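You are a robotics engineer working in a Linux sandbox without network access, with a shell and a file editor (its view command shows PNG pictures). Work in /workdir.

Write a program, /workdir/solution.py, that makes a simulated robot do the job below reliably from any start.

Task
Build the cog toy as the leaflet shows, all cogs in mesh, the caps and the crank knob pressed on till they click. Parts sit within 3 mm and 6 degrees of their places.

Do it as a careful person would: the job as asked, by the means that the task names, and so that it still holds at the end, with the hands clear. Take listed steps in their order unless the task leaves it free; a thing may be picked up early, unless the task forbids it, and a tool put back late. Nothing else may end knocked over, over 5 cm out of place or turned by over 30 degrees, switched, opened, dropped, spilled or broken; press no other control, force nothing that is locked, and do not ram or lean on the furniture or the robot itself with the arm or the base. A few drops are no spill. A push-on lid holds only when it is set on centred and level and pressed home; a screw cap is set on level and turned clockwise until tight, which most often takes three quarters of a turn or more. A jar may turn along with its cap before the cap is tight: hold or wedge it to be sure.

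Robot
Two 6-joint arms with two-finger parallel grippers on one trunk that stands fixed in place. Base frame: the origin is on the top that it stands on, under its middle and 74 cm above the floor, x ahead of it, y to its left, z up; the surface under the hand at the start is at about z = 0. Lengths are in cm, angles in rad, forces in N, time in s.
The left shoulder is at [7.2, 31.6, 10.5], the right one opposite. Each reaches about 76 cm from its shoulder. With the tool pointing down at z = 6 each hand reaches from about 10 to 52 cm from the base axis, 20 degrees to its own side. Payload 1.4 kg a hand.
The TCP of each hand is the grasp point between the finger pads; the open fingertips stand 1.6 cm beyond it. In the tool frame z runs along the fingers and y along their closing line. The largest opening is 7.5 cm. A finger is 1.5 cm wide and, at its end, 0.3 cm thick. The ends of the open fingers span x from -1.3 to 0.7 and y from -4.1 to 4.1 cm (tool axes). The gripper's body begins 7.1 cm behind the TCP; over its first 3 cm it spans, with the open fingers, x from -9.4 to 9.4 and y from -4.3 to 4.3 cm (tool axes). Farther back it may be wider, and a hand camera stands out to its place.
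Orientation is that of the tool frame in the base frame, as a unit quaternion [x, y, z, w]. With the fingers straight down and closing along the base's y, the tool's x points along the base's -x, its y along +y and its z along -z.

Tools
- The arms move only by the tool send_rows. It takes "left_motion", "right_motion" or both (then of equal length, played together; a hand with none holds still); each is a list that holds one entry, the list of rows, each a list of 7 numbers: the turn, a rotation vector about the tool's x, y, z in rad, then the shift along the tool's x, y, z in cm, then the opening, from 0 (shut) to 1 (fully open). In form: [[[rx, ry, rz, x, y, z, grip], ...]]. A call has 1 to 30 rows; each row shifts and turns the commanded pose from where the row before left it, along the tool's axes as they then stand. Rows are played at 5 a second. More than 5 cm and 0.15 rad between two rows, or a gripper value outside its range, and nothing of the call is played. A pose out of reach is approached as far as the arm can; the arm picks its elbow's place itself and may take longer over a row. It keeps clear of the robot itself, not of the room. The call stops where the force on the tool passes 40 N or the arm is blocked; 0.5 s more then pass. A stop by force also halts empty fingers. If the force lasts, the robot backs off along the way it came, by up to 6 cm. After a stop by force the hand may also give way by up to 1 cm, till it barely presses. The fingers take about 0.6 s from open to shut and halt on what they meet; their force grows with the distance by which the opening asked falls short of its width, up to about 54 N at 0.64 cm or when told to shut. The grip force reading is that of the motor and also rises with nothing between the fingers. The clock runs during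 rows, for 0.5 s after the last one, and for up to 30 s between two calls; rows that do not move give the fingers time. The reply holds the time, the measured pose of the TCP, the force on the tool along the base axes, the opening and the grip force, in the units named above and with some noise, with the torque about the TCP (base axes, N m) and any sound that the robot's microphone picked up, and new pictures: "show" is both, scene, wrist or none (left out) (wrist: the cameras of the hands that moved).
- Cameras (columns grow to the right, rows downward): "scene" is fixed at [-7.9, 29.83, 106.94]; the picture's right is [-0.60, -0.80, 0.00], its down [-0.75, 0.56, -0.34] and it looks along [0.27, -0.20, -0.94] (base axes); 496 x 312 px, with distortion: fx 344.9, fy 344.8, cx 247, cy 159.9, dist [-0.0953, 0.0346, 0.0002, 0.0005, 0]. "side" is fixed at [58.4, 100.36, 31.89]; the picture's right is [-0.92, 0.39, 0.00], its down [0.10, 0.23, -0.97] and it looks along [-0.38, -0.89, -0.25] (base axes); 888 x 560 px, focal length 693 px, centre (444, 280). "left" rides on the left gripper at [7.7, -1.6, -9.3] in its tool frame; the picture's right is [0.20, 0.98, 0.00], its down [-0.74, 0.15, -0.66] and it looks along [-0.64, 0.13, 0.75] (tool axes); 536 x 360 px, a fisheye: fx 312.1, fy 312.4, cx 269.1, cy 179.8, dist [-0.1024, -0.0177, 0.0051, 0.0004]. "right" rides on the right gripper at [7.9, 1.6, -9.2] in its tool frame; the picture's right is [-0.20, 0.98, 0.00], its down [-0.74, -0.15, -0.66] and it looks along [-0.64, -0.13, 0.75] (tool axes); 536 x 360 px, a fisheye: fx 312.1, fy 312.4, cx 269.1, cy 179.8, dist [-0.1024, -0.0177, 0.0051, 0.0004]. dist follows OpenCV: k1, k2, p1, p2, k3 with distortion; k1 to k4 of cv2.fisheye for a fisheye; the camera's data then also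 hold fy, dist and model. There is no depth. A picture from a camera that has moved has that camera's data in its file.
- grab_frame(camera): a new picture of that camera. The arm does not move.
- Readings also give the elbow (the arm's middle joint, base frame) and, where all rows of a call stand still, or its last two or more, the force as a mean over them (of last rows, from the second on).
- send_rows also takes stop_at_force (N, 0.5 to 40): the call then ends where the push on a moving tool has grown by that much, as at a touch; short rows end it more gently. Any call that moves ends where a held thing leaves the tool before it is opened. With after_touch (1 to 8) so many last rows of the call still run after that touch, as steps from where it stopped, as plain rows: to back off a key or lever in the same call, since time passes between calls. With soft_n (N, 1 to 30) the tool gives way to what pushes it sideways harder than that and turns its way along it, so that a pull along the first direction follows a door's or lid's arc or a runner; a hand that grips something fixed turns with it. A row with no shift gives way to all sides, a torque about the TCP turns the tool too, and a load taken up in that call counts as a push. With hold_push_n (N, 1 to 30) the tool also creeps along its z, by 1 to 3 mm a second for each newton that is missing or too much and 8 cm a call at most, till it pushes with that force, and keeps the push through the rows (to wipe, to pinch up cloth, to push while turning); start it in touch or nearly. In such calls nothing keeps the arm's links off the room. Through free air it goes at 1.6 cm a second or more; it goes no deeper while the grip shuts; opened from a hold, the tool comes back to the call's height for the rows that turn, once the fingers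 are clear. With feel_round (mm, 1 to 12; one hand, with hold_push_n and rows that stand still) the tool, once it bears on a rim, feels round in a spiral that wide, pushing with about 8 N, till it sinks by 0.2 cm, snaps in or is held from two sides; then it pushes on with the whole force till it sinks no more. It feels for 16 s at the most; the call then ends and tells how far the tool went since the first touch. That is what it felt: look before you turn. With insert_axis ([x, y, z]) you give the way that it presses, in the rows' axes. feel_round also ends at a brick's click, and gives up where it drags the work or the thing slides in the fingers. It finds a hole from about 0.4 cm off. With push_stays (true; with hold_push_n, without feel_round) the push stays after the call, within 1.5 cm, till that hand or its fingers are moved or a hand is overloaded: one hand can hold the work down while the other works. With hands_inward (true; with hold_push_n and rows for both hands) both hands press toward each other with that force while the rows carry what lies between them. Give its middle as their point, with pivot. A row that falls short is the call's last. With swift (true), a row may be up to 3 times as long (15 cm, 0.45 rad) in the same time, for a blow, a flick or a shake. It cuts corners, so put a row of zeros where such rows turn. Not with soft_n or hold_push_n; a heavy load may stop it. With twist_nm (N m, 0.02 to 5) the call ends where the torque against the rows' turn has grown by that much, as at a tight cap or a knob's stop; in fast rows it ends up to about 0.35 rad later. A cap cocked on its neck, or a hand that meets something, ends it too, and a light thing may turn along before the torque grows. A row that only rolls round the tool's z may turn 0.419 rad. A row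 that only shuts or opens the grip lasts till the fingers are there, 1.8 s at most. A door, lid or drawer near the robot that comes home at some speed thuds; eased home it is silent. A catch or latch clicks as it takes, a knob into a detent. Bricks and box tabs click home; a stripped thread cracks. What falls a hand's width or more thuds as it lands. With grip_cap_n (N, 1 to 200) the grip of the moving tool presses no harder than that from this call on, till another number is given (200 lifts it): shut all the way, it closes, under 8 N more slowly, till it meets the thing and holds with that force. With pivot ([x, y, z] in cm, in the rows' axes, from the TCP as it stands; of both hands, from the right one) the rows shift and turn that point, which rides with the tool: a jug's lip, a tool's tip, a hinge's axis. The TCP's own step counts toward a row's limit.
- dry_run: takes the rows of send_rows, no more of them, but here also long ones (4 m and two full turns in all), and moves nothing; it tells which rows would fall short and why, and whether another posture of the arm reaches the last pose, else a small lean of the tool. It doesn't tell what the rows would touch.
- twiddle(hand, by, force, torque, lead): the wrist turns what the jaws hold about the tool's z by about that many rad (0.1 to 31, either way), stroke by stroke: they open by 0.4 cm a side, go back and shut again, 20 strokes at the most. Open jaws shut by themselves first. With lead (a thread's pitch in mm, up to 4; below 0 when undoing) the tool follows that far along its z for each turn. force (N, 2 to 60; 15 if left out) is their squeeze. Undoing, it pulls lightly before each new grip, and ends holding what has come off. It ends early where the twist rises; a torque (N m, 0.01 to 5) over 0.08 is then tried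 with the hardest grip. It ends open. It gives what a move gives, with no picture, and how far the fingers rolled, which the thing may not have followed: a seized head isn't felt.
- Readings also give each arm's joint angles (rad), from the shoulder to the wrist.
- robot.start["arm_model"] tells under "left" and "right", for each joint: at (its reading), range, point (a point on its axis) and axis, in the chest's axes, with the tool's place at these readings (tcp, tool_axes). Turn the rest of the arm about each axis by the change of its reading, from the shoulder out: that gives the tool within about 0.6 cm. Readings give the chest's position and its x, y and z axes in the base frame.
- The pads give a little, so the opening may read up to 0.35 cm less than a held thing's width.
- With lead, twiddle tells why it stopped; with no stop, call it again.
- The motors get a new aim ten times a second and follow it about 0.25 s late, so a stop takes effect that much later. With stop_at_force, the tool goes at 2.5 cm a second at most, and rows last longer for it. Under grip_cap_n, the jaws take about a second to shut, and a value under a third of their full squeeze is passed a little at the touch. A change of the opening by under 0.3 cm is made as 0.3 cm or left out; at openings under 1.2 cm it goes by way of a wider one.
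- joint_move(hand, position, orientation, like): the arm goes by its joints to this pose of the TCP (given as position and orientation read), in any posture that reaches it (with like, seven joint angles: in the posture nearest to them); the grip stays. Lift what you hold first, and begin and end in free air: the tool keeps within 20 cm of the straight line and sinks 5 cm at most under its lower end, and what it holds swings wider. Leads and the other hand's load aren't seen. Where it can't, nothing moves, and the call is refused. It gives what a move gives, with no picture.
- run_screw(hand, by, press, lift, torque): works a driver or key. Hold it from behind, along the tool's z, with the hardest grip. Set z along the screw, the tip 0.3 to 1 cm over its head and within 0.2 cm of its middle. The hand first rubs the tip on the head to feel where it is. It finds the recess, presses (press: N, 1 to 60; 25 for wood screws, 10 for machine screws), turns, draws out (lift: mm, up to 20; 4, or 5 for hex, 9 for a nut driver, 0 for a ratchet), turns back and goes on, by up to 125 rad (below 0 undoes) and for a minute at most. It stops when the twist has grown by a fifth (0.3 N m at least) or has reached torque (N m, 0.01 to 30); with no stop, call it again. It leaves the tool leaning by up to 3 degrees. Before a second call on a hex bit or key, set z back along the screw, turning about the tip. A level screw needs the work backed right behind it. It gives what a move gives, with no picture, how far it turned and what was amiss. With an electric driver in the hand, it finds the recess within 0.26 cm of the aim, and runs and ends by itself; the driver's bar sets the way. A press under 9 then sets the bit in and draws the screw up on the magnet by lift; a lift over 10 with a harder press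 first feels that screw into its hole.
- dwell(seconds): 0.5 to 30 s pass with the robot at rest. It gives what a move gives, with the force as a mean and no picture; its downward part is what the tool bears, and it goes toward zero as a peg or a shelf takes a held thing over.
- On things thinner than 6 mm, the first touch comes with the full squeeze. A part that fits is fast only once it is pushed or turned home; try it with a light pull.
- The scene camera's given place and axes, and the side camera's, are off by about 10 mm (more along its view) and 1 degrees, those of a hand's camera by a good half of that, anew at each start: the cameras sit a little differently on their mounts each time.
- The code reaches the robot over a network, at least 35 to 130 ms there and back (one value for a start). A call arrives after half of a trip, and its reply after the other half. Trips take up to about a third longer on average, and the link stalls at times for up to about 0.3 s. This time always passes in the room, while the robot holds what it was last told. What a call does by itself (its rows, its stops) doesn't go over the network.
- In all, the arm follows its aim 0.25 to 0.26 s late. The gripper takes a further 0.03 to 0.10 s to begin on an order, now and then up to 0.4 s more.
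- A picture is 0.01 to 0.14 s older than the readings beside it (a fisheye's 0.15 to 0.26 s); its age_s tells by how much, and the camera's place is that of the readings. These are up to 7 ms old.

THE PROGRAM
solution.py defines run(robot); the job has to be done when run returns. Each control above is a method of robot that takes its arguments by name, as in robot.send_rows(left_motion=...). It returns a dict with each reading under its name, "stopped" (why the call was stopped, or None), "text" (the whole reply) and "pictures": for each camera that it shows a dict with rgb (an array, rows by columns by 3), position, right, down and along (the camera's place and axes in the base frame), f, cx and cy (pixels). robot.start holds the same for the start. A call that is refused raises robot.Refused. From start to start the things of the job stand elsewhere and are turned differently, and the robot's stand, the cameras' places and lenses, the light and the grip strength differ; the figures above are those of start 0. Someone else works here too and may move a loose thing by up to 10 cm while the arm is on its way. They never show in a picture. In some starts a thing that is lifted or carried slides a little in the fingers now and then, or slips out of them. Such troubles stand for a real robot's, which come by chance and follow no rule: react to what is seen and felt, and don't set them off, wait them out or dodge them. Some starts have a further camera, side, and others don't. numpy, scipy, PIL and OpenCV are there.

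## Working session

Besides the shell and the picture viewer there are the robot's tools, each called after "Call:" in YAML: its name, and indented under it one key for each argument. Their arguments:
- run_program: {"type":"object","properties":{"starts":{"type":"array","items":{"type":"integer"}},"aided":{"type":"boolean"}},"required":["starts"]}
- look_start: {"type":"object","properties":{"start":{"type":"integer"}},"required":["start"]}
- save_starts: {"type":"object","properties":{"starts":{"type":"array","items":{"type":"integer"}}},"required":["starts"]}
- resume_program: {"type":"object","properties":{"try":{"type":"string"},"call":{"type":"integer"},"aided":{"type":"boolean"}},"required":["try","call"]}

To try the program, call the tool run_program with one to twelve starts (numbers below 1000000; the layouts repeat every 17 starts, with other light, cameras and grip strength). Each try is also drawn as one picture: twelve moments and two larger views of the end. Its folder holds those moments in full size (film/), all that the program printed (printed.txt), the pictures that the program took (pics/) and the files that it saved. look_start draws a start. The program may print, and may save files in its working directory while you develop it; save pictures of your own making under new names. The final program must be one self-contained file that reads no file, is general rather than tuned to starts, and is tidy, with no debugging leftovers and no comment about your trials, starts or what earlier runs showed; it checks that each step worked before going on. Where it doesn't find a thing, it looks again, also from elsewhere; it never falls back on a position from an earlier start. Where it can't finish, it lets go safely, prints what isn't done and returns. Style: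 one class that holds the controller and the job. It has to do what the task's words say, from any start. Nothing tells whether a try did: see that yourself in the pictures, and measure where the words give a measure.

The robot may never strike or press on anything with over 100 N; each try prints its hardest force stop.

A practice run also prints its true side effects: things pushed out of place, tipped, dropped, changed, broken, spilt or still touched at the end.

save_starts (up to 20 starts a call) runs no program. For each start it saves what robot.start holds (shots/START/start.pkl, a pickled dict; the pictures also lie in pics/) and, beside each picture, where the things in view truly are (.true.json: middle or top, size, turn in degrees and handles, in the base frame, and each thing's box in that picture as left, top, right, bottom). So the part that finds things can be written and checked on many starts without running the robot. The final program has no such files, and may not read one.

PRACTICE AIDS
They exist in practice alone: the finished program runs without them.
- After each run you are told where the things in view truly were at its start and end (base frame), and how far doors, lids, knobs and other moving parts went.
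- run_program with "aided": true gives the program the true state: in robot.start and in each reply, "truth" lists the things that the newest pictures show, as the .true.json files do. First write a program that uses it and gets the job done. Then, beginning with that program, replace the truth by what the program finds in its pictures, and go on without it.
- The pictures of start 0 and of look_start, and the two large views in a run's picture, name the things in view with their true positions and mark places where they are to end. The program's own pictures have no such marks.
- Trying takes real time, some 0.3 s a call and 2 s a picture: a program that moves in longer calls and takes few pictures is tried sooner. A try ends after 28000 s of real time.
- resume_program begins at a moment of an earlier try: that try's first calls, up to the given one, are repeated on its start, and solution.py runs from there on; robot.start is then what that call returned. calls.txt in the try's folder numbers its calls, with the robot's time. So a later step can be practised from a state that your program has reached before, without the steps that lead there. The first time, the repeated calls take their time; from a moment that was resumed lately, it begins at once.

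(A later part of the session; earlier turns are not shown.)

View /workdir/v/scene_0.png

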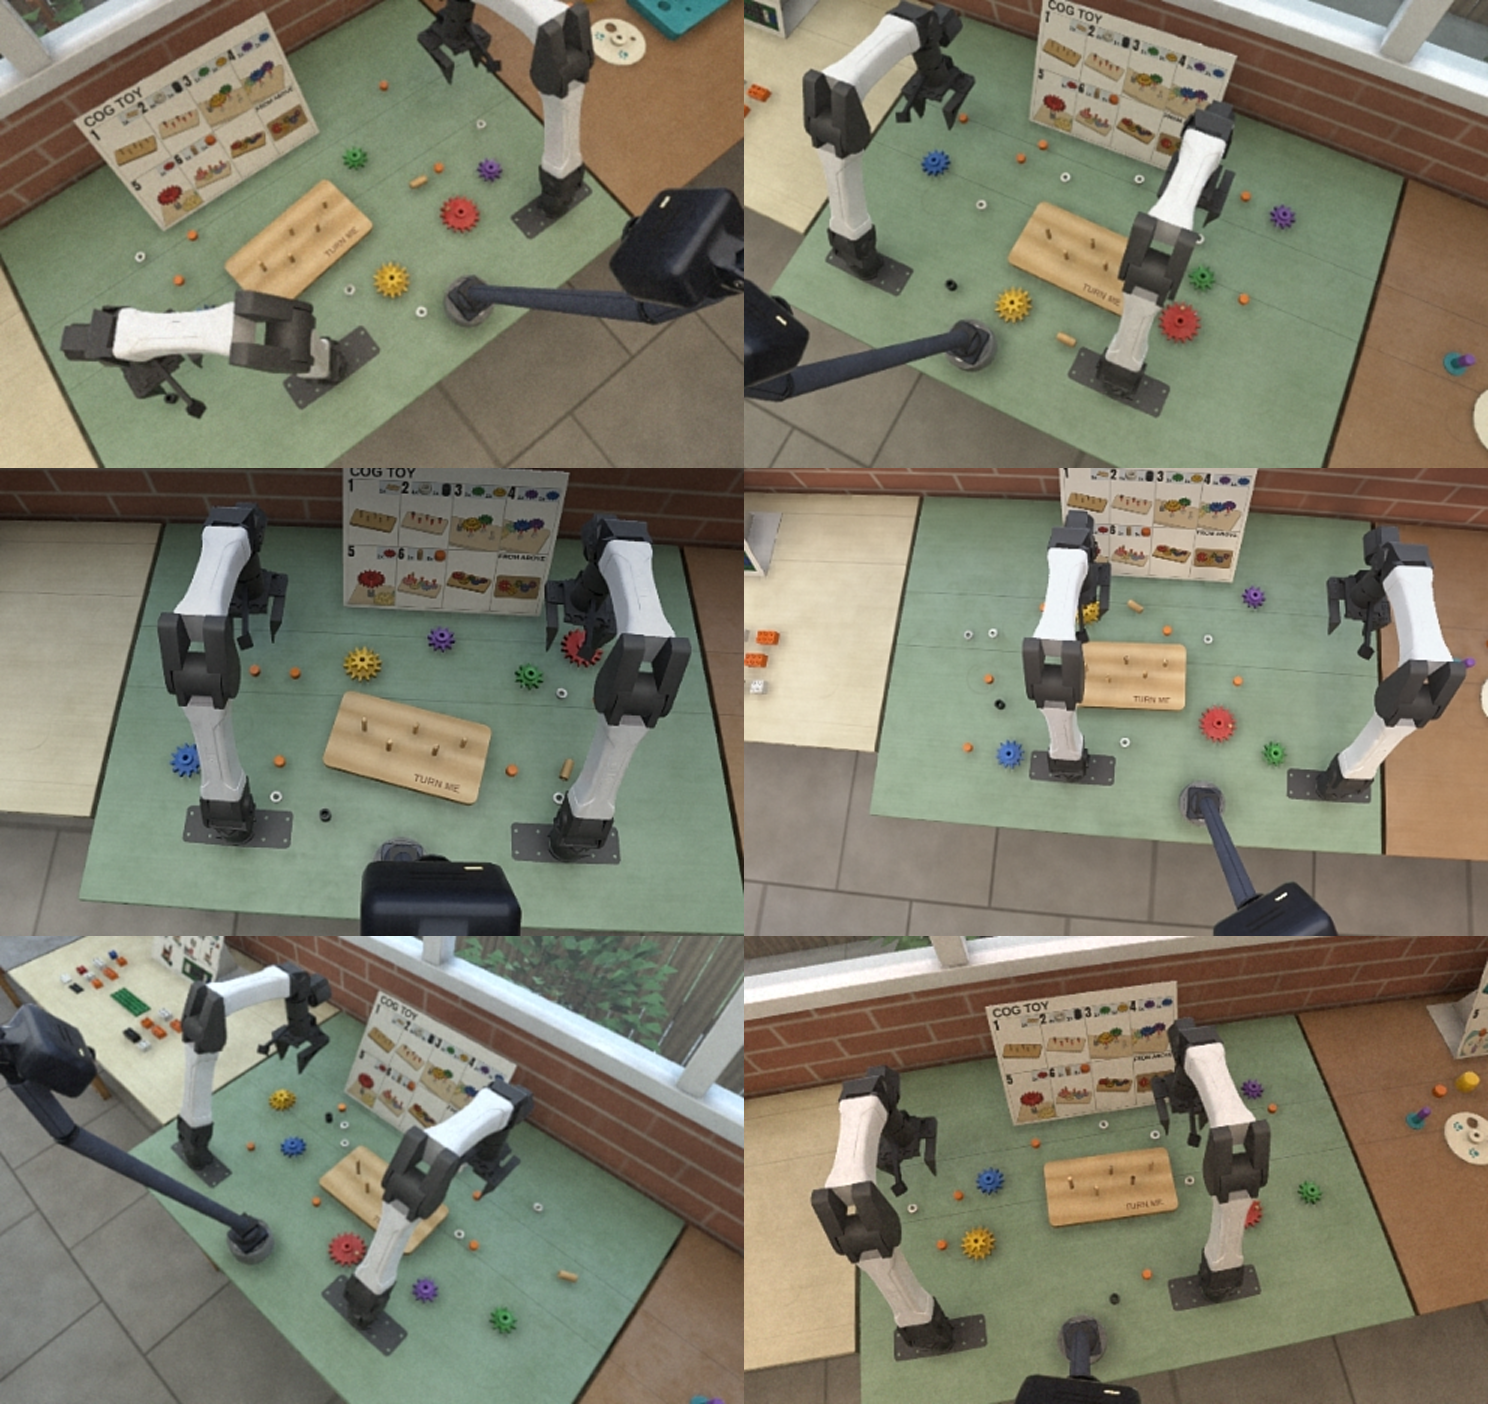

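View /workdir/v/scene_6.png

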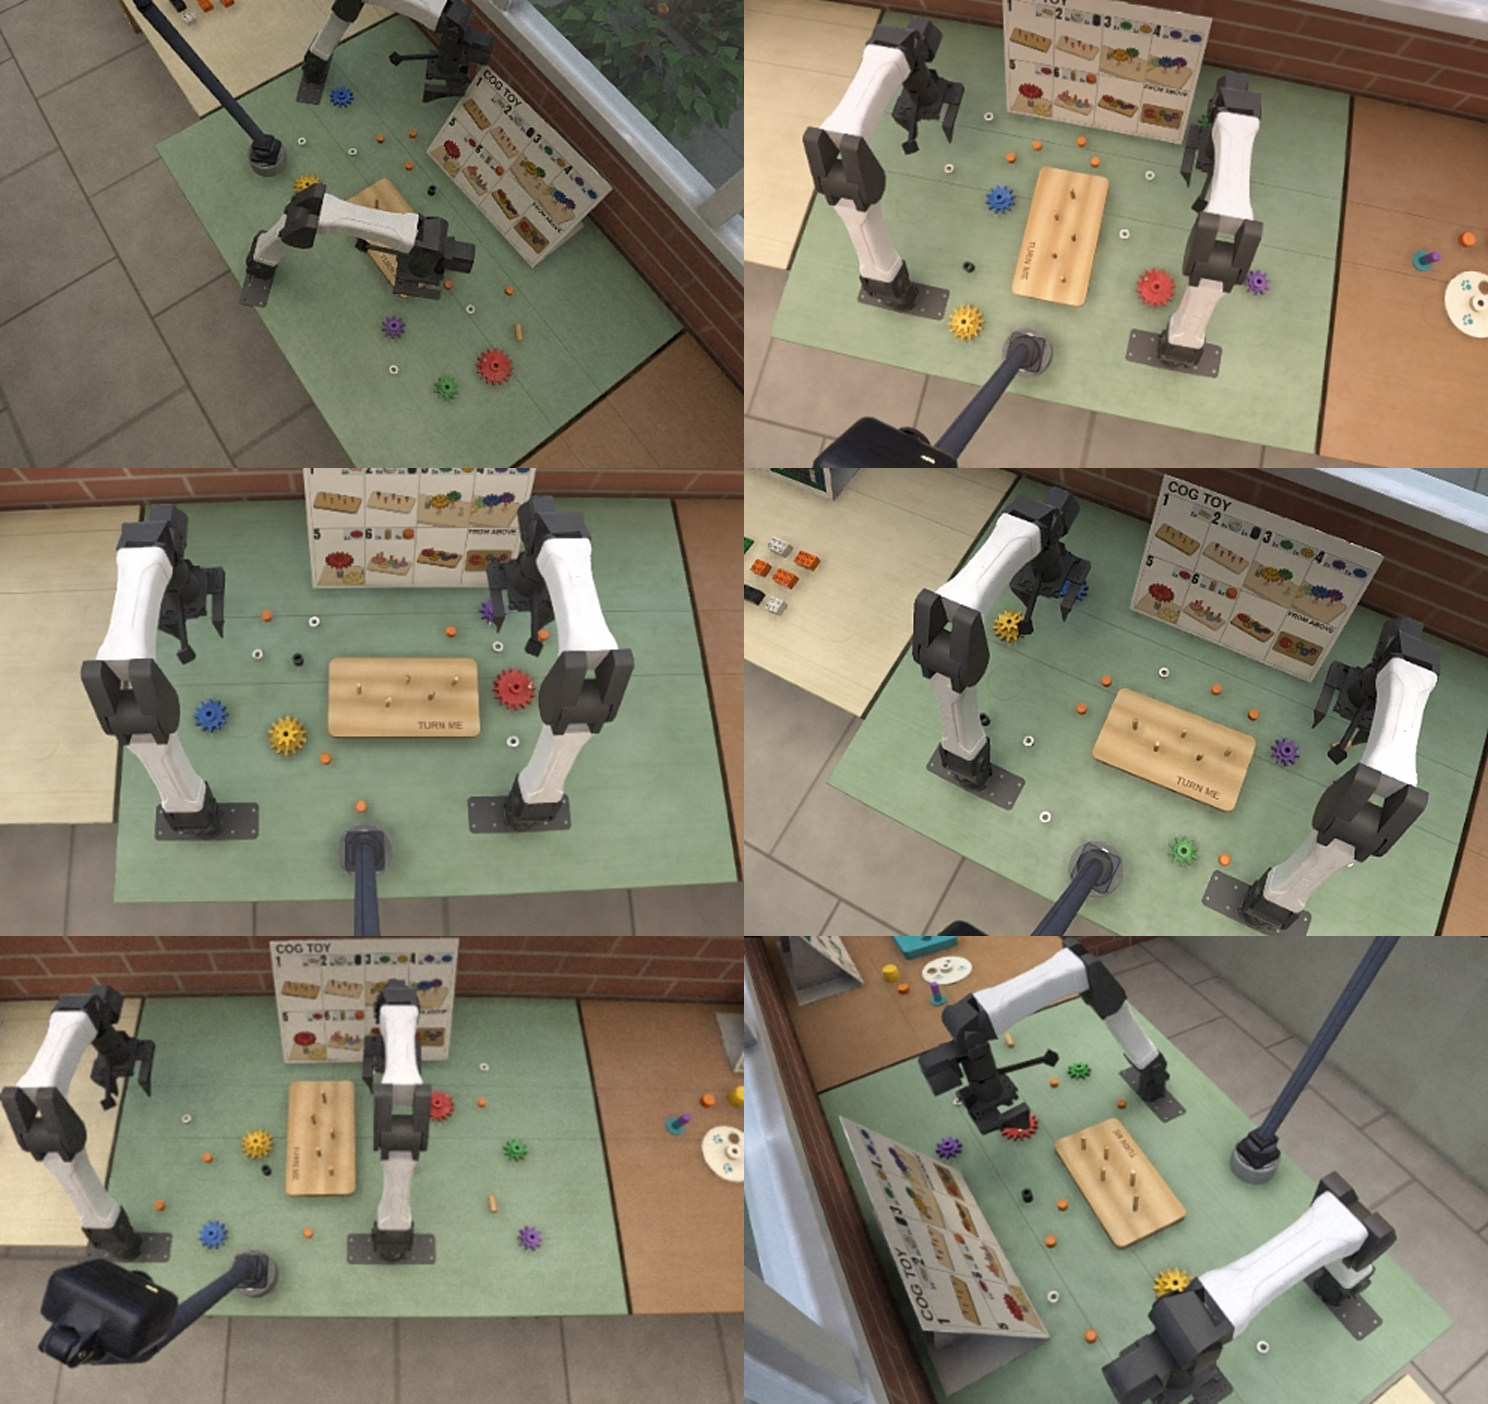

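View /workdir/v/scene_12.png

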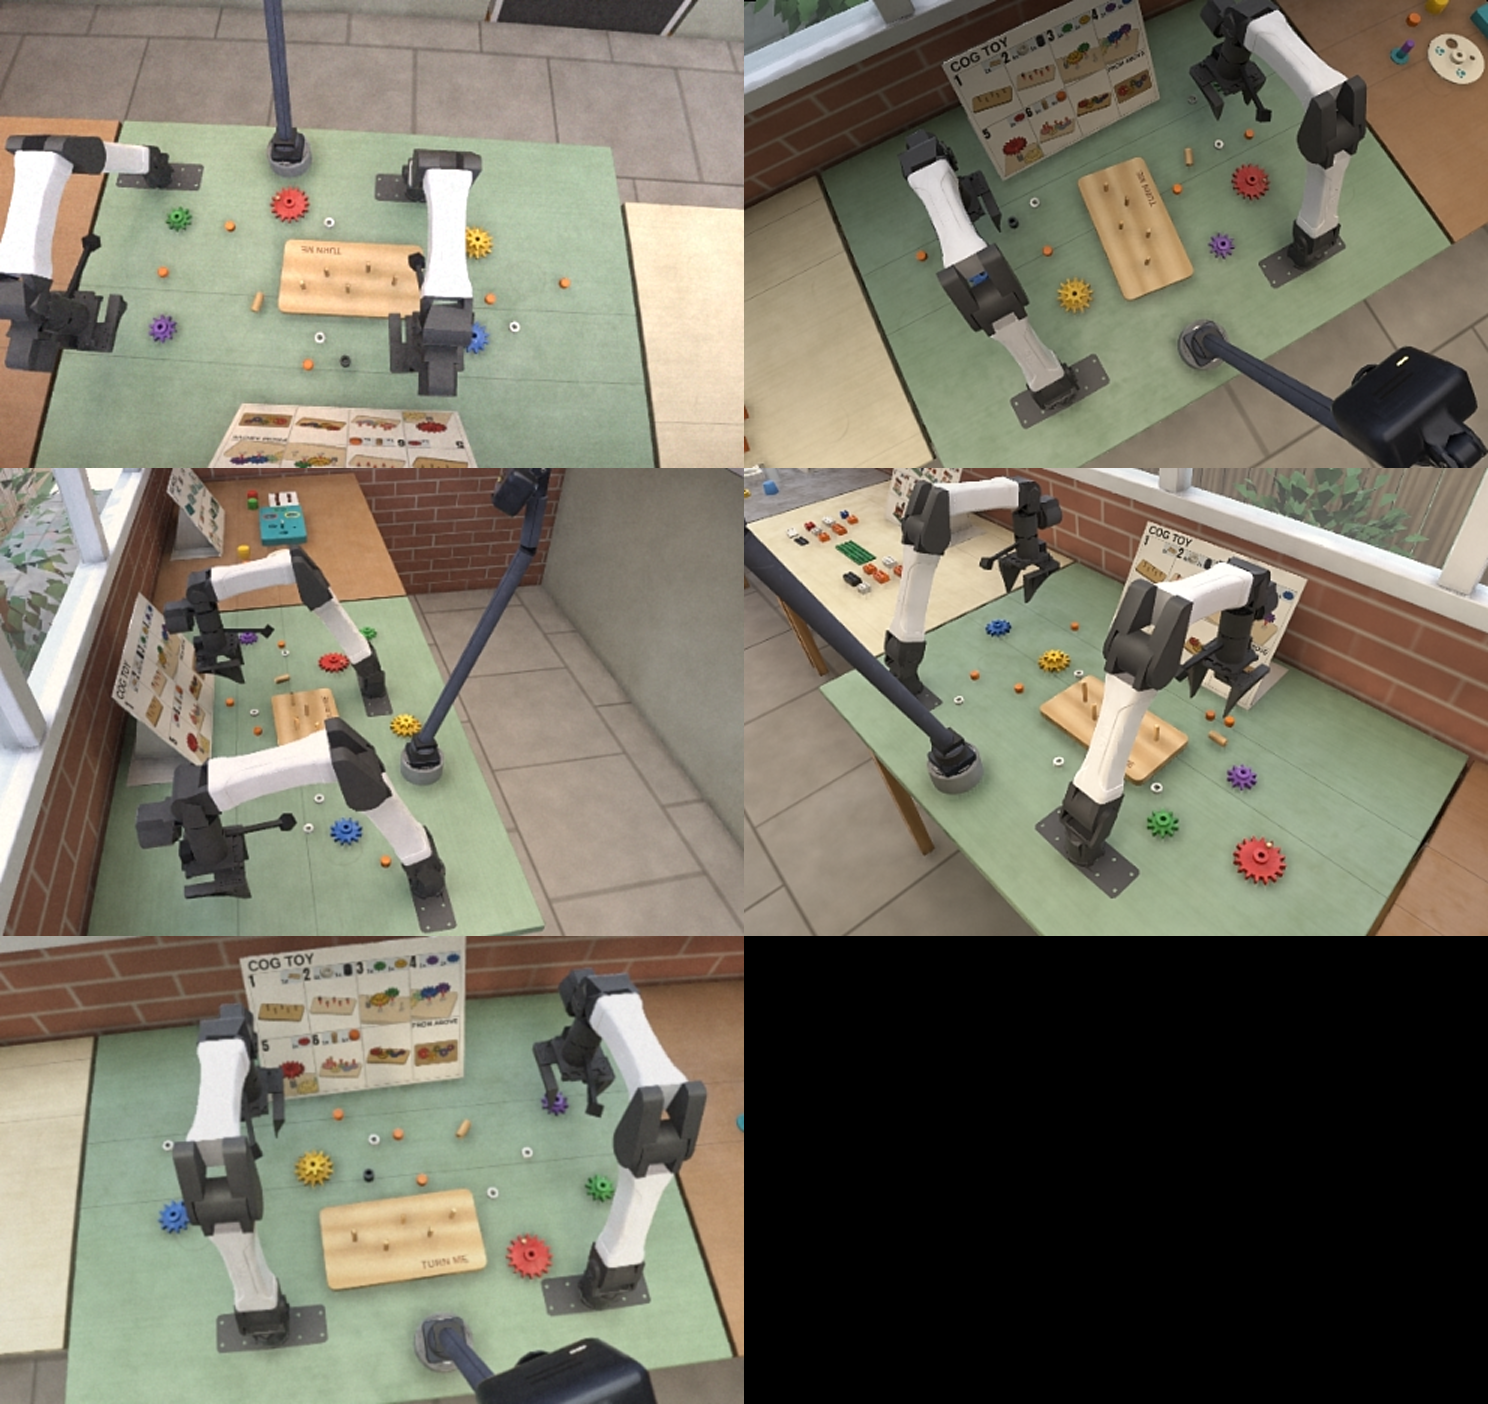

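```bash
cd /workdir; python3 -c "
import cv2, numpy as np, glob, json, pickle
for i in range(17):
    th={}
    for f in glob.glob(f'shots/{i}/pics/*.true.json'):
        for t in json.load(open(f))['things']:
            th[(t['name'],tuple(t['centre']))]=t
    d=pickle.load(open(f'shots/{i}/start.pkl','rb'))
    print(i, 'scene',d['pictures']['scene']['position'], 'side',d['pictures']['side']['position'] if 'side' in d['pictures'] else None, 'L',d['left_position'],'R',d['right_position'], d['chest position'], d['arm_model']['left']['point'][0])
    print('   ','; '.join(f\"{t['name'].split()[0]} {t['centre'][0]:.0f},{t['centre'][1]:.0f}\"+(f\" yaw {t['yaw']}\" if 'board' in t['name'] else '') for k,t in sorted(th.items())))
" 
```

```text
0 scene [ -7.9   29.83 106.94] side [ 58.4  100.36  31.89] L [19.4, 52.73, 11.61] R [39.67, -29.67, 12.17] [0.0, 0.0, 10.51] [6.0, 30.0, -4.09]
    axle 28,-15; axle 36,59; axle 40,46; axle 47,39; axle 53,-18; blue 29,46; cog 31,21 yaw -82.0; green 41,-1; purple 21,-24; red 16,-11; short 4,9; short 17,18; short 31,-30; short 50,51; tall 19,60; yellow 13,10
1 scene [ -6.48 -35.95 113.02] side [   3.87 -107.28   41.36] L [39.74, 29.65, 10.68] R [39.65, -29.71, 12.2] [-0.01, -0.01, 10.5] [6.0, 30.0, -4.09]
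    axle 32,-47; axle 43,11; axle 47,29; axle 48,8; axle 55,-40; blue 34,29; cog 26,-13 yaw -92.0; green 33,-37; purple 54,-49; red 22,-37; short 29,14; short 41,-34; short 43,-0; short 49,-16; tall 10,10; yellow 11,-4
2 scene [-15.17   4.99 108.2 ] side [ 40.05 -92.98  36.29] L [39.85, 29.68, 11.37] R [39.89, -29.71, 12.18] [-0.01, 0.02, 10.51] [6.0, 30.0, -4.09]
    axle 19,24; axle 19,-20; axle 35,-39; axle 38,23; axle 38,31; blue 18,41; cog 23,-1 yaw -103.0; green 39,-25; purple 47,-7; red 47,-36; short 12,24; short 14,-29; short 36,-31; short 39,36; tall 9,14; yellow 40,9
3 scene [  0.19  17.09 113.96] side [-19.29  98.76  50.13] L [39.21, 29.63, 11.76] R [39.64, -29.69, 12.21] [0.01, -0.01, 10.49] [6.0, 30.0, -4.09]
    axle 9,55; axle 26,52; axle 29,-8; axle 41,10; axle 45,40; blue 8,45; cog 29,20 yaw -88.0; green 13,-17; purple 51,-11; red 19,-3; short 13,18; short 37,59; short 38,53; short 39,-0; tall 20,48; yellow 45,30
4 scene [-14.73 -54.09  98.39] side [ -6.66 -99.97  50.13] L [39.63, 29.7, 11.67] R [39.7, -29.68, 12.21] [-0.01, 0.01, 10.51] [6.0, 30.0, -4.09]
    axle 18,23; axle 18,-2; axle 35,-38; axle 44,15; axle 46,-30; blue 26,15; cog 30,-14 yaw -90.0; green 25,-53; purple 19,-36; red 14,-17; short 35,-33; short 36,5; short 40,10; short 54,-43; tall 39,15; yellow 35,30
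5 scene [-10.15  -4.96 108.4 ] side [-15.32 -91.84  56.75] L [39.67, 29.66, 11.68] R [39.57, -29.66, 12.22] [0.01, 0.01, 10.51] [6.0, 30.0, -4.09]
    axle 11,-16; axle 26,28; axle 38,24; axle 47,-56; axle 48,4; blue 40,16; cog 33,-12 yaw -92.0; green 23,-58; purple 53,-53; red 22,-41; short 31,-30; short 36,35; short 45,-25; short 50,-13; tall 7,-8; yellow 25,20
6 scene [ 40.87 -70.93 137.77] side [-56.28  -2.25  47.1 ] L [38.7, 22.09, 13.56] R [39.69, -29.68, 12.21] [0.0, -0.0, 10.5] [6.0, 30.0, -4.09]
    axle 28,12; axle 37,15; axle 38,5; axle 52,-26; axle 68,-25; blue 15,24; cog 37,-16 yaw -45.0; green 55,-51; purple 41,-39; red 66,-44; short 8,7; short 22,7; short 43,-49; short 59,-31; tall 45,-1; yellow 12,-6
7 scene [  0.68 -17.66 110.71] side [ -4.82 -98.28  38.72] L [39.76, 29.63, 10.94] R [39.68, -29.68, 12.22] [-0.01, 0.01, 10.5] [6.0, 30.0, -4.09]
    axle 34,-40; axle 42,14; axle 45,-5; axle 46,9; axle 49,-1; blue 32,14; cog 26,-1 yaw -179.0; green 60,-29; purple 24,-45; red 19,-24; short 29,-15; short 36,28; short 44,-18; short 51,22; tall 15,17; yellow 3,15
8 scene [1.0600e+00 9.0000e-02 1.0736e+02] side [ -3.17 -87.3   54.58] L [39.7, 29.68, 11.7] R [39.64, -29.7, 12.19] [0.01, -0.0, 10.51] [6.0, 30.0, -4.09]
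    axle 8,0; axle 18,7; axle 42,-38; axle 43,-19; axle 48,19; blue 27,30; cog 29,-8 yaw -91.0; green 40,-45; purple 48,-28; red 31,-31; short 20,-30; short 39,21; short 40,-28; short 46,9; tall 38,12; yellow 22,15
9 scene [ -0.79  -6.57 104.85] side [-38.91 104.47  37.72] L [39.64, 29.61, 12.16] R [39.69, -29.64, 12.2] [-0.0, 0.01, 10.49] [6.0, 30.0, -4.09]
    axle 12,-21; axle 27,17; axle 35,15; axle 41,-16; axle 43,-7; blue 52,31; cog 28,-4 yaw -87.0; green 10,-13; purple 36,-24; red 33,-39; short 4,13; short 17,23; short 21,-43; short 42,4; tall 17,34; yellow 38,39
10 scene [-16.88 -23.71 112.9 ] side [-49.81 -86.01  47.8 ] L [39.63, 29.68, 11.67] R [39.59, -29.62, 12.22] [0.01, 0.0, 10.49] [6.0, 30.0, -4.09]
    axle 9,-11; axle 16,24; axle 25,-35; axle 28,14; axle 43,-53; blue 9,10; cog 33,-14 yaw -179.0; green 30,-60; purple 8,-62; red 42,-42; short 16,-30; short 38,20; short 51,-25; short 53,-54; tall 24,-1; yellow 31,2
11 scene [61.31 42.1  88.75] side [-11.75 -96.39  53.25] L [39.69, 29.71, 11.7] R [39.75, -29.66, 12.17] [0.0, -0.03, 10.5] [6.0, 30.0, -4.09]
    axle 15,-30; axle 25,-44; axle 40,-12; axle 46,-6; axle 49,14; blue 15,21; cog 27,-12 yaw -93.0; green 18,-45; purple 54,-38; red 38,-36; short 25,31; short 40,-51; short 47,-51; short 51,4; tall 45,-18; yellow 31,14
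12 scene [ 60.82  19.74 105.22] side [-24.15  96.15  32.05] L [39.82, 29.68, 11.72] R [39.85, -29.64, 12.14] [-0.01, 0.01, 10.52] [6.0, 30.0, -4.09]
    axle 18,-11; axle 27,62; axle 30,-24; axle 31,46; axle 47,9; blue 40,42; cog 29,16 yaw -90.0; green 17,-23; purple 42,-22; red 12,1; short 16,10; short 37,50; short 41,10; short 45,31; tall 46,16; yellow 19,43
13 scene [  2.09  22.01 113.32] side [-37.6  -73.06  43.77] L [39.79, 29.69, 10.48] R [39.61, -29.67, 12.23] [0.01, 0.01, 10.49] [6.0, 30.0, -4.09]
    axle 25,37; axle 32,-13; axle 33,19; axle 36,-35; axle 45,44; blue 35,33; cog 29,-0 yaw -7.0; green 50,-38; purple 16,-15; red 26,-29; short 26,33; short 37,-27; short 45,16; short 50,-28; tall 43,23; yellow 22,18
14 scene [ 28.78  88.79 101.65] side [-35.05 -96.37  53.63] L [39.68, 29.72, 11.67] R [39.85, -29.68, 12.16] [-0.0, -0.0, 10.49] [6.0, 30.0, -4.09]
    axle 13,24; axle 29,-55; axle 37,-19; axle 44,-31; blue 20,15; cog 25,-16 yaw -86.0; crank 30,-38; green 3,-57; purple 39,-60; red 15,-44; short 24,5; short 28,13; short 28,-51; short 38,-26; tall 54,-2; yellow 1,-14
15 scene [-23.35 -67.32  77.04] side [ -16.07 -129.52   48.13] L [39.77, 29.66, 11.68] R [39.66, -29.67, 12.24] [0.03, -0.0, 10.49] [6.0, 30.0, -4.09]
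    axle 20,22; axle 24,11; axle 47,-26; axle 48,-30; axle 50,20; blue 36,34; cog 30,-13 yaw -90.0; green 19,-36; purple 38,-41; red 25,-53; short 12,18; short 16,-12; short 24,-30; short 37,5; tall 43,-3; yellow 36,13
16 scene [-12.35  13.26 105.7 ] side [10.28 99.31 32.69] L [39.56, 29.7, 12.08] R [39.74, -29.71, 12.25] [-0.0, 0.01, 10.5] [6.0, 30.0, -4.09]
    axle 22,34; axle 32,-1; axle 36,34; axle 42,2; axle 48,14; blue 29,48; cog 20,5 yaw -88.0; green 26,-36; purple 46,-32; red 14,-19; short 27,-14; short 35,-23; short 42,7; short 45,50; tall 34,9; yellow 36,20
```

```bash
cd /workdir; python3 -c "
import cv2, numpy as np, glob, json
ims=[cv2.imread(f'shots/{i}/pics/000_side.png') for i in range(17)]
print([None if im is None else im.shape for im in ims])
sub=[cv2.resize(im,(444,280),interpolation=cv2.INTER_AREA) if im is not None else np.zeros((280,444,3),np.uint8) for im in ims]+[np.zeros((280,444,3),np.uint8)]
cv2.imwrite(f'v/side.png',np.vstack([np.hstack(sub[j:j+3]) for j in range(0,18,3)]))
"
```

```text
[(560, 888, 3), (560, 888, 3), (560, 888, 3), (560, 888, 3), (560, 888, 3), (560, 888, 3), (560, 888, 3), (560, 888, 3), (560, 888, 3), (560, 888, 3), (560, 888, 3), (560, 888, 3), (560, 888, 3), (560, 888, 3), (560, 888, 3), (560, 888, 3), (560, 888, 3)]
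```

View /workdir/v/side.png

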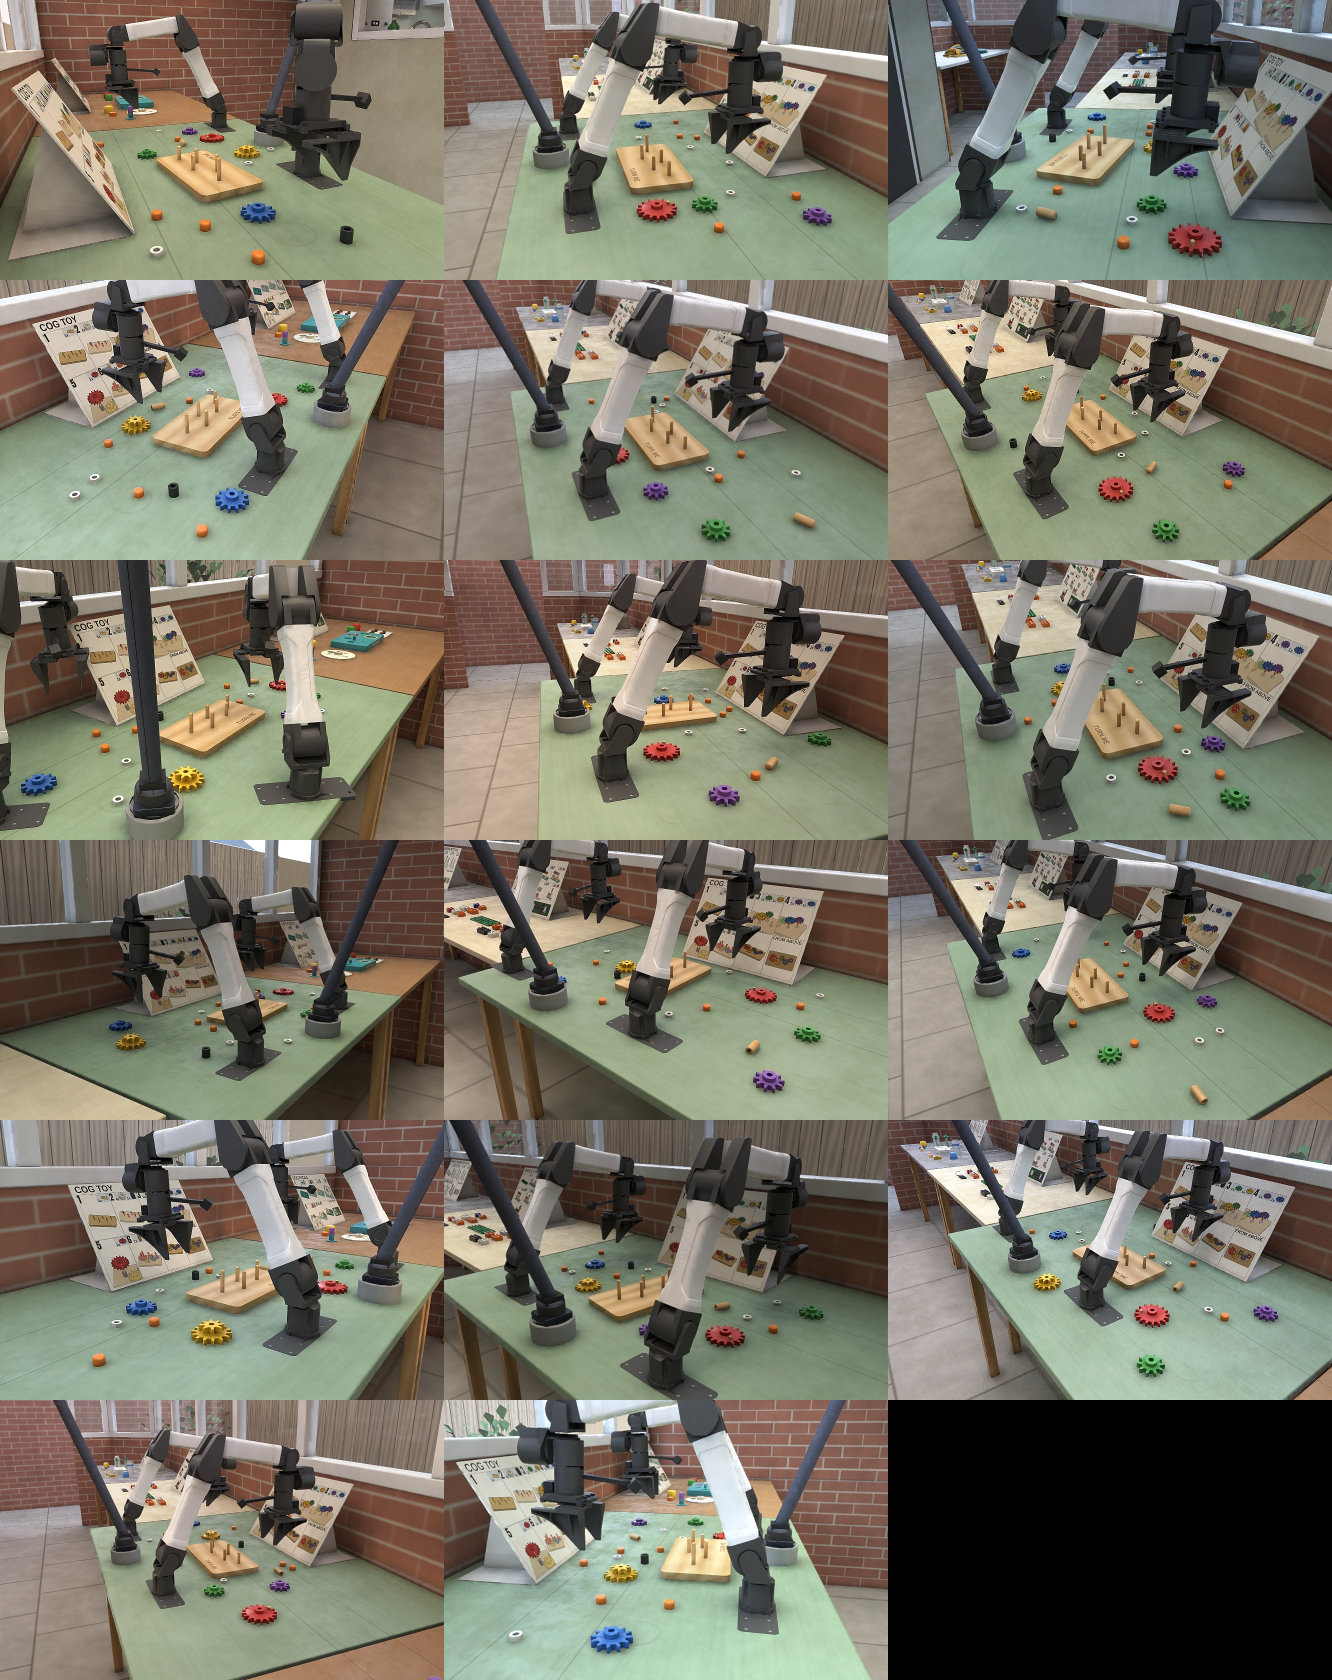

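```bash
cd /workdir; grep -o '{"name": "crank[^}]*}' shots/14/pics/*.true.json; cat > solution.py <<'EOF'
import numpy as np, os, pickle, sys, time
from scipy.spatial.transform import Rotation as Rot

def pose(r,h):
    return np.array(r[h+'_position'],float), Rot.from_quat(r[h+'_orientation']).as_matrix()

def rows_to(p0,R0,p1,R1,grip,step=3.0,astep=0.12):
    rv=Rot.from_matrix(R0.T@R1).as_rotvec()
    n=max(1,int(np.ceil(max(np.linalg.norm(p1-p0)/step,np.linalg.norm(rv)/astep))))
    rows=[];R=R0
    for i in range(n):
        d=R.T@(p1-p0)/n
        rows.append([*map(float,rv/n),*map(float,d),grip])
        R=R@Rot.from_rotvec(rv/n).as_matrix()
    return rows

DOWN=np.array([[-1,0,0],[0,1,0],[0,0,-1.]])
def run(robot):
    print(os.getcwd(), os.listdir('.'), sys.path, os.cpu_count())
    print([m for m in dir(robot) if not m.startswith('_')])
    print(robot.start.get('truth'))
    r=robot.start
    h='right'
    p,R=pose(r,h)
    def go(p1,R1,g=1.0,show='wrist'):
        nonlocal p,R
        rows=rows_to(p,R,np.array(p1,float),R1,g)
        r=robot.send_rows(**{h+'_motion':[rows]},show=show)
        p,R=np.array(p1,float),R1
        q,Q=pose(r,h)
        print('cmd',p1,'got',q,'dr',np.degrees(Rot.from_matrix(Q@R1.T).as_rotvec()).round(2),r[h+'_force'],r['time'],r['stopped'])
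        return r
    Ry=lambda a:Rot.from_euler('y',a,degrees=True).as_matrix()
    Rz=lambda a:Rot.from_euler('z',a,degrees=True).as_matrix()
    r=go([38,-20,20],DOWN)
    print(r['text']); print(r.keys())
    r=go([42,-10,22],Ry(-15)@DOWN)
    r=go([45,-10,22],Ry(-15)@DOWN)
    r=go([45,-2,22],Ry(-15)@DOWN)
    r=go([45,6,22],Ry(-15)@DOWN)
    r=go([46,6,13],Ry(-15)@DOWN)
    r=go([46,-2,13],Ry(-15)@DOWN)
    r=go([46,-10,13],Ry(-15)@DOWN)
    r=go([30,-10,20],DOWN)
    r=go([25,-5,20],Ry(30)@DOWN)
    r=go([25,-5,20],Ry(30)@DOWN,0.0)
    r=go([25,-5,20],Ry(30)@DOWN,0.0)
EOF
```

```text
shots/14/pics/000_left.true.json:{"name": "crank knob", "centre": [30.1, -38.3, 0.9], "size": [1.8, 1.8, 4.0], "yaw": -161.0, "tilt": 90, "foot_top_z": [0.0, 1.8]}
shots/14/pics/000_right.true.json:{"name": "crank knob", "centre": [30.1, -38.3, 0.9], "size": [1.8, 1.8, 4.0], "yaw": -161.0, "tilt": 90, "foot_top_z": [0.0, 1.8], "box": [93, -41, 162, 25]}
shots/14/pics/000_scene.true.json:{"name": "crank knob", "centre": [30.1, -38.3, 0.9], "size": [1.8, 1.8, 4.0], "yaw": -161.0, "tilt": 90, "foot_top_z": [0.0, 1.8], "box": [183, 138, 194, 144]}
shots/14/pics/000_side.true.json:{"name": "crank knob", "centre": [30.1, -38.3, 0.9], "size": [1.8, 1.8, 4.0], "yaw": -161.0, "tilt": 90, "foot_top_z": [0.0, 1.8], "box": [569, 323, 592, 345]}
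```

Call:
run_program:
  starts: [2]
  aided: true

```text
start 2: the program ran to its end; ended at 13 s after 12 calls; force stops 0; side effects: none; picture: runs/002_start2/film.png
truly, at the start (base frame, cm): cog board middle [22.9, -0.6, 3.7], turned -103.0 degrees; red cog middle [46.7, -36.4, 1.1], turned -103.0 degrees; tall spacer middle [8.8, 14.0, 1.2], turned -39.0 degrees; yellow cog middle [40.3, 9.1, 1.4], turned -106.0 degrees; short spacer middle [38.9, 36.5, 0.5], turned -115.0 degrees; green cog middle [39.4, -24.8, 1.1], turned 0.0 degrees; short spacer middle [11.9, 23.5, 0.5], turned 74.0 degrees; blue cog middle [18.1, 41.3, 1.1], turned 75.0 degrees; short spacer middle [14.3, -29.1, 0.5], turned 34.0 degrees; purple cog middle [47.1, -6.9, 1.1], turned -62.0 degrees; short spacer middle [35.9, -31.2, 0.5], turned 150.0 degrees; axle cap middle [37.7, 30.8, 0.8], turned 150.0 degrees; axle cap middle [18.8, 23.6, 0.8], turned 91.0 degrees; axle cap middle [37.6, 22.6, 0.8], turned 176.0 degrees; axle cap middle [35.1, -38.7, 0.8], turned 165.0 degrees; axle cap middle [19.2, -20.4, 0.8], turned -146.0 degrees
truly, at the end (base frame, cm): cog board middle [22.9, -0.6, 3.7], turned -103.0 degrees; red cog middle [46.7, -36.4, 1.1], turned -103.0 degrees; tall spacer middle [8.8, 14.0, 1.2], turned -39.0 degrees; yellow cog middle [40.3, 9.1, 1.4], turned -106.0 degrees; short spacer middle [38.9, 36.5, 0.5], turned -115.0 degrees; green cog middle [39.4, -24.8, 1.1], turned 0.0 degrees; short spacer middle [11.9, 23.5, 0.5], turned 74.0 degrees; blue cog middle [18.1, 41.3, 1.1], turned 75.0 degrees; short spacer middle [14.3, -29.1, 0.5], turned 34.0 degrees; purple cog middle [47.1, -6.9, 1.1], turned -62.0 degrees; short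 spacer middle [35.9, -31.2, 0.5], turned 150.0 degrees; axle cap middle [37.7, 30.8, 0.8], turned 150.0 degrees; axle cap middle [18.8, 23.6, 0.8], turned 91.0 degrees; axle cap middle [37.6, 22.6, 0.8], turned 176.0 degrees; axle cap middle [35.1, -38.7, 0.8], turned 165.0 degrees; axle cap middle [19.2, -20.4, 0.8], turned -146.0 degrees
t [ 39.47 -25.72  14.79] dr [ 0.23 -0.11  0.11] [-1.2, -0.1, -0.6] 1.2 None
time: 1.2
left_position: [39.86, 29.66, 11.37]
left_orientation: [0.0, 1.0, -0.002, -0.003]
left_force: [-0.4, -0.4, 0.6]
left_moment: [0.0, -0.01, -0.02]
left_opening: 7.5
left_grasp_force: 0.1
left_joint angles: [0.007, 0.44, 0.0, 1.333, 1.377, 1.567, 0.007]
left_elbow: [19.21, 29.9, 34.39]
right_position: [39.47, -25.72, 14.79]
right_orientation: [-0.001, 1.0, 0.002, 0.001]
right_force: [-1.2, -0.1, -0.6]
right_moment: [0.01, -0.02, 0.02]
right_opening: 7.5
right_grasp_force: 0.0
right_joint angles: [0.112, 0.44, 0.0, 1.194, 1.506, 1.569, 0.11]
right_elbow: [19.2, -28.5, 34.4]
right hand out of reach, approached as far as the arm can: row 3 (row 3: joint 4 at its end (1 is at the shoulder); short by 2.3 cm and 0.0 rad)
right joints allow a turn about the tool's z of: [1.92, -2.269]
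chest position: [-0.01, 0.02, 10.51]
chest axes: [[1.0, 0.0, 0.0], [0.0, 1.0, 0.0], [0.0, 0.0, 1.0]]
dict_keys(['stopped', 'text', 'time', 'left_position', 'left_orientation', 'left_force', 'left_moment', 'left_opening', 'left_grasp_force', 'left_joint angles', 'left_elbow', 'right_position', 'right_orientation', 'right_force', 'right_moment', 'right_opening', 'right_grasp_force', 'right_joint angles', 'right_elbow', 'right hand out of reach, approached as far as the arm can', "right joints allow a turn about the tool's z of", 'chest position', 'chest axes', 'truth', 'pictures'])
cmd [42, -10, 22] got [ 42.91 -15.7   17.44] dr [-0.04  0.75  0.34] [-2.4, -1.7, -2.3] 2.5 None
cmd [45, -10, 22] got [ 46.21 -15.32  17.26] dr [ 0.2  -0.17  0.26] [-2.1, -0.3, -1.4] 3.3 None
cmd [45, -2, 22] got [ 47.43 -12.52  17.61] dr [ 1.82 -3.42  0.24] [1.0, 0.2, 0.4] 4.2 None
cmd [45, 6, 22] got [ 47.41 -11.57  17.45] dr [ 2.05 -3.53  0.27] [-2.3, -1.7, -2.3] 5.0 None
cmd [46, 6, 13] got [ 46.87 -11.96   8.07] dr [0.23 0.18 0.03] [0.9, 1.0, 1.0] 6.3 None
cmd [46, -2, 13] got [ 46.83 -19.92   7.88] dr [-0.24  0.07  0.08] [2.6, 1.5, 0.5] 7.5 None
cmd [46, -10, 13] got [ 46.91 -28.09   7.84] dr [-0.11  0.18 -0.01] [2.0, 0.6, 0.7] 8.7 None
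cmd [30, -10, 20] got [ 31.11 -28.19  14.88] dr [ 0.11 -0.34  0.11] [0.6, -0.6, -0.5] 10.4 None
cmd [25, -5, 20] got [ 29.43 -26.81  14.68] dr [  0.28 -21.74   0.16] [-0.8, 0.2, -0.2] 11.4 None
cmd [25, -5, 20] got [ 29.57 -26.69  14.71] dr [  0.14 -21.85   0.08] [0.4, -0.3, -0.2] 12.6 None
cmd [25, -5, 20] got [ 29.57 -26.69  14.71] dr [  0.14 -21.85   0.08] [-0.7, 0.3, -0.2] 13.3 None
```

```bash
cd /workdir; ls -R runs | head -80; cat runs/002_start2/calls.txt | cut -c1-200; head -c 1500 runs/002_start2/printed.txt
```

```text
runs:
002_start2

runs/002_start2:
calls.txt
film
film.png
pics
printed.txt
solution.py

runs/002_start2/film:
00_0s.png
01_0s.png
02_6s.png
03_6s.png
04_6s.png
05_6s.png
06_11s.png
07_11s.png
08_11s.png
09_11s.png
10_13s.png
11_13s.png

runs/002_start2/pics:
000_left.json
000_left.png
000_right.json
000_right.png
000_scene.json
000_scene.png
000_side.json
000_side.png
001_right.json
001_right.png
002_right.json
002_right.png
003_right.json
003_right.png
004_right.json
004_right.png
005_right.json
005_right.png
006_right.json
006_right.png
008_right.json
008_right.png
009_right.json
009_right.png
010_right.json
010_right.png
011_right.json
011_right.png
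013_right.json
013_right.png
014_right.json
014_right.png
1 1.2 s send_rows
2 2.5 s send_rows
3 3.3 s send_rows
4 4.2 s send_rows
5 5.0 s send_rows
6 6.3 s send_rows
7 7.5 s send_rows
8 8.7 s send_rows
9 10.4 s send_rows
10 11.4 s send_rows
11 12.6 s send_rows
12 13.3 s send_rows
['Refused', 'start']
[{'name': 'cog board', 'centre': [22.9, -0.6, 3.7], 'size': [29.6, 16.0, 7.5], 'yaw': -103.0, 'tilt': 0, 'foot_top_z': [0.0, 7.5]}, {'name': 'red cog', 'centre': [46.7, -36.4, 1.1], 'size': [8.8, 8.8, 2.2], 'yaw': -103.0, 'tilt': 0, 'foot_top_z': [0.0, 2.2]}, {'name': 'tall spacer', 'centre': [8.8, 14.0, 1.2], 'size': [2.0, 2.0, 2.4], 'yaw': -39.0, 'tilt': 0, 'foot_top_z': [0.0, 2.4]}, {'name': 'yellow cog', 'centre': [40.3, 9.1, 1.4], 'size': [7.8, 7.7, 2.7], 'yaw': -106.0, 'tilt': 0, 'foot_top_z': [0.0, 2.7]}, {'name': 'short spacer', 'centre': [38.9, 36.5, 0.5], 'size': [2.0, 2.0, 0.9], 'yaw': -115.0, 'tilt': 0, 'foot_top_z': [0.0, 0.9]}, {'name': 'green cog', 'centre': [39.4, -24.8, 1.1], 'size': [5.8, 5.6, 2.2], 'yaw': 0.0, 'tilt': 0, 'foot_top_z': [0.0, 2.2]}, {'name': 'short spacer', 'centre': [11.9, 23.5, 0.5], 'size': [2.0, 2.0, 0.9], 'yaw': 74.0, 'tilt': 0, 'foot_top_z': [0.0, 0.9]}, {'name': 'blue cog', 'centre': [18.1, 41.3, 1.1], 'size': [6.8, 6.8, 2.2], 'yaw': 75.0, 'tilt': 0, 'foot_to
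```

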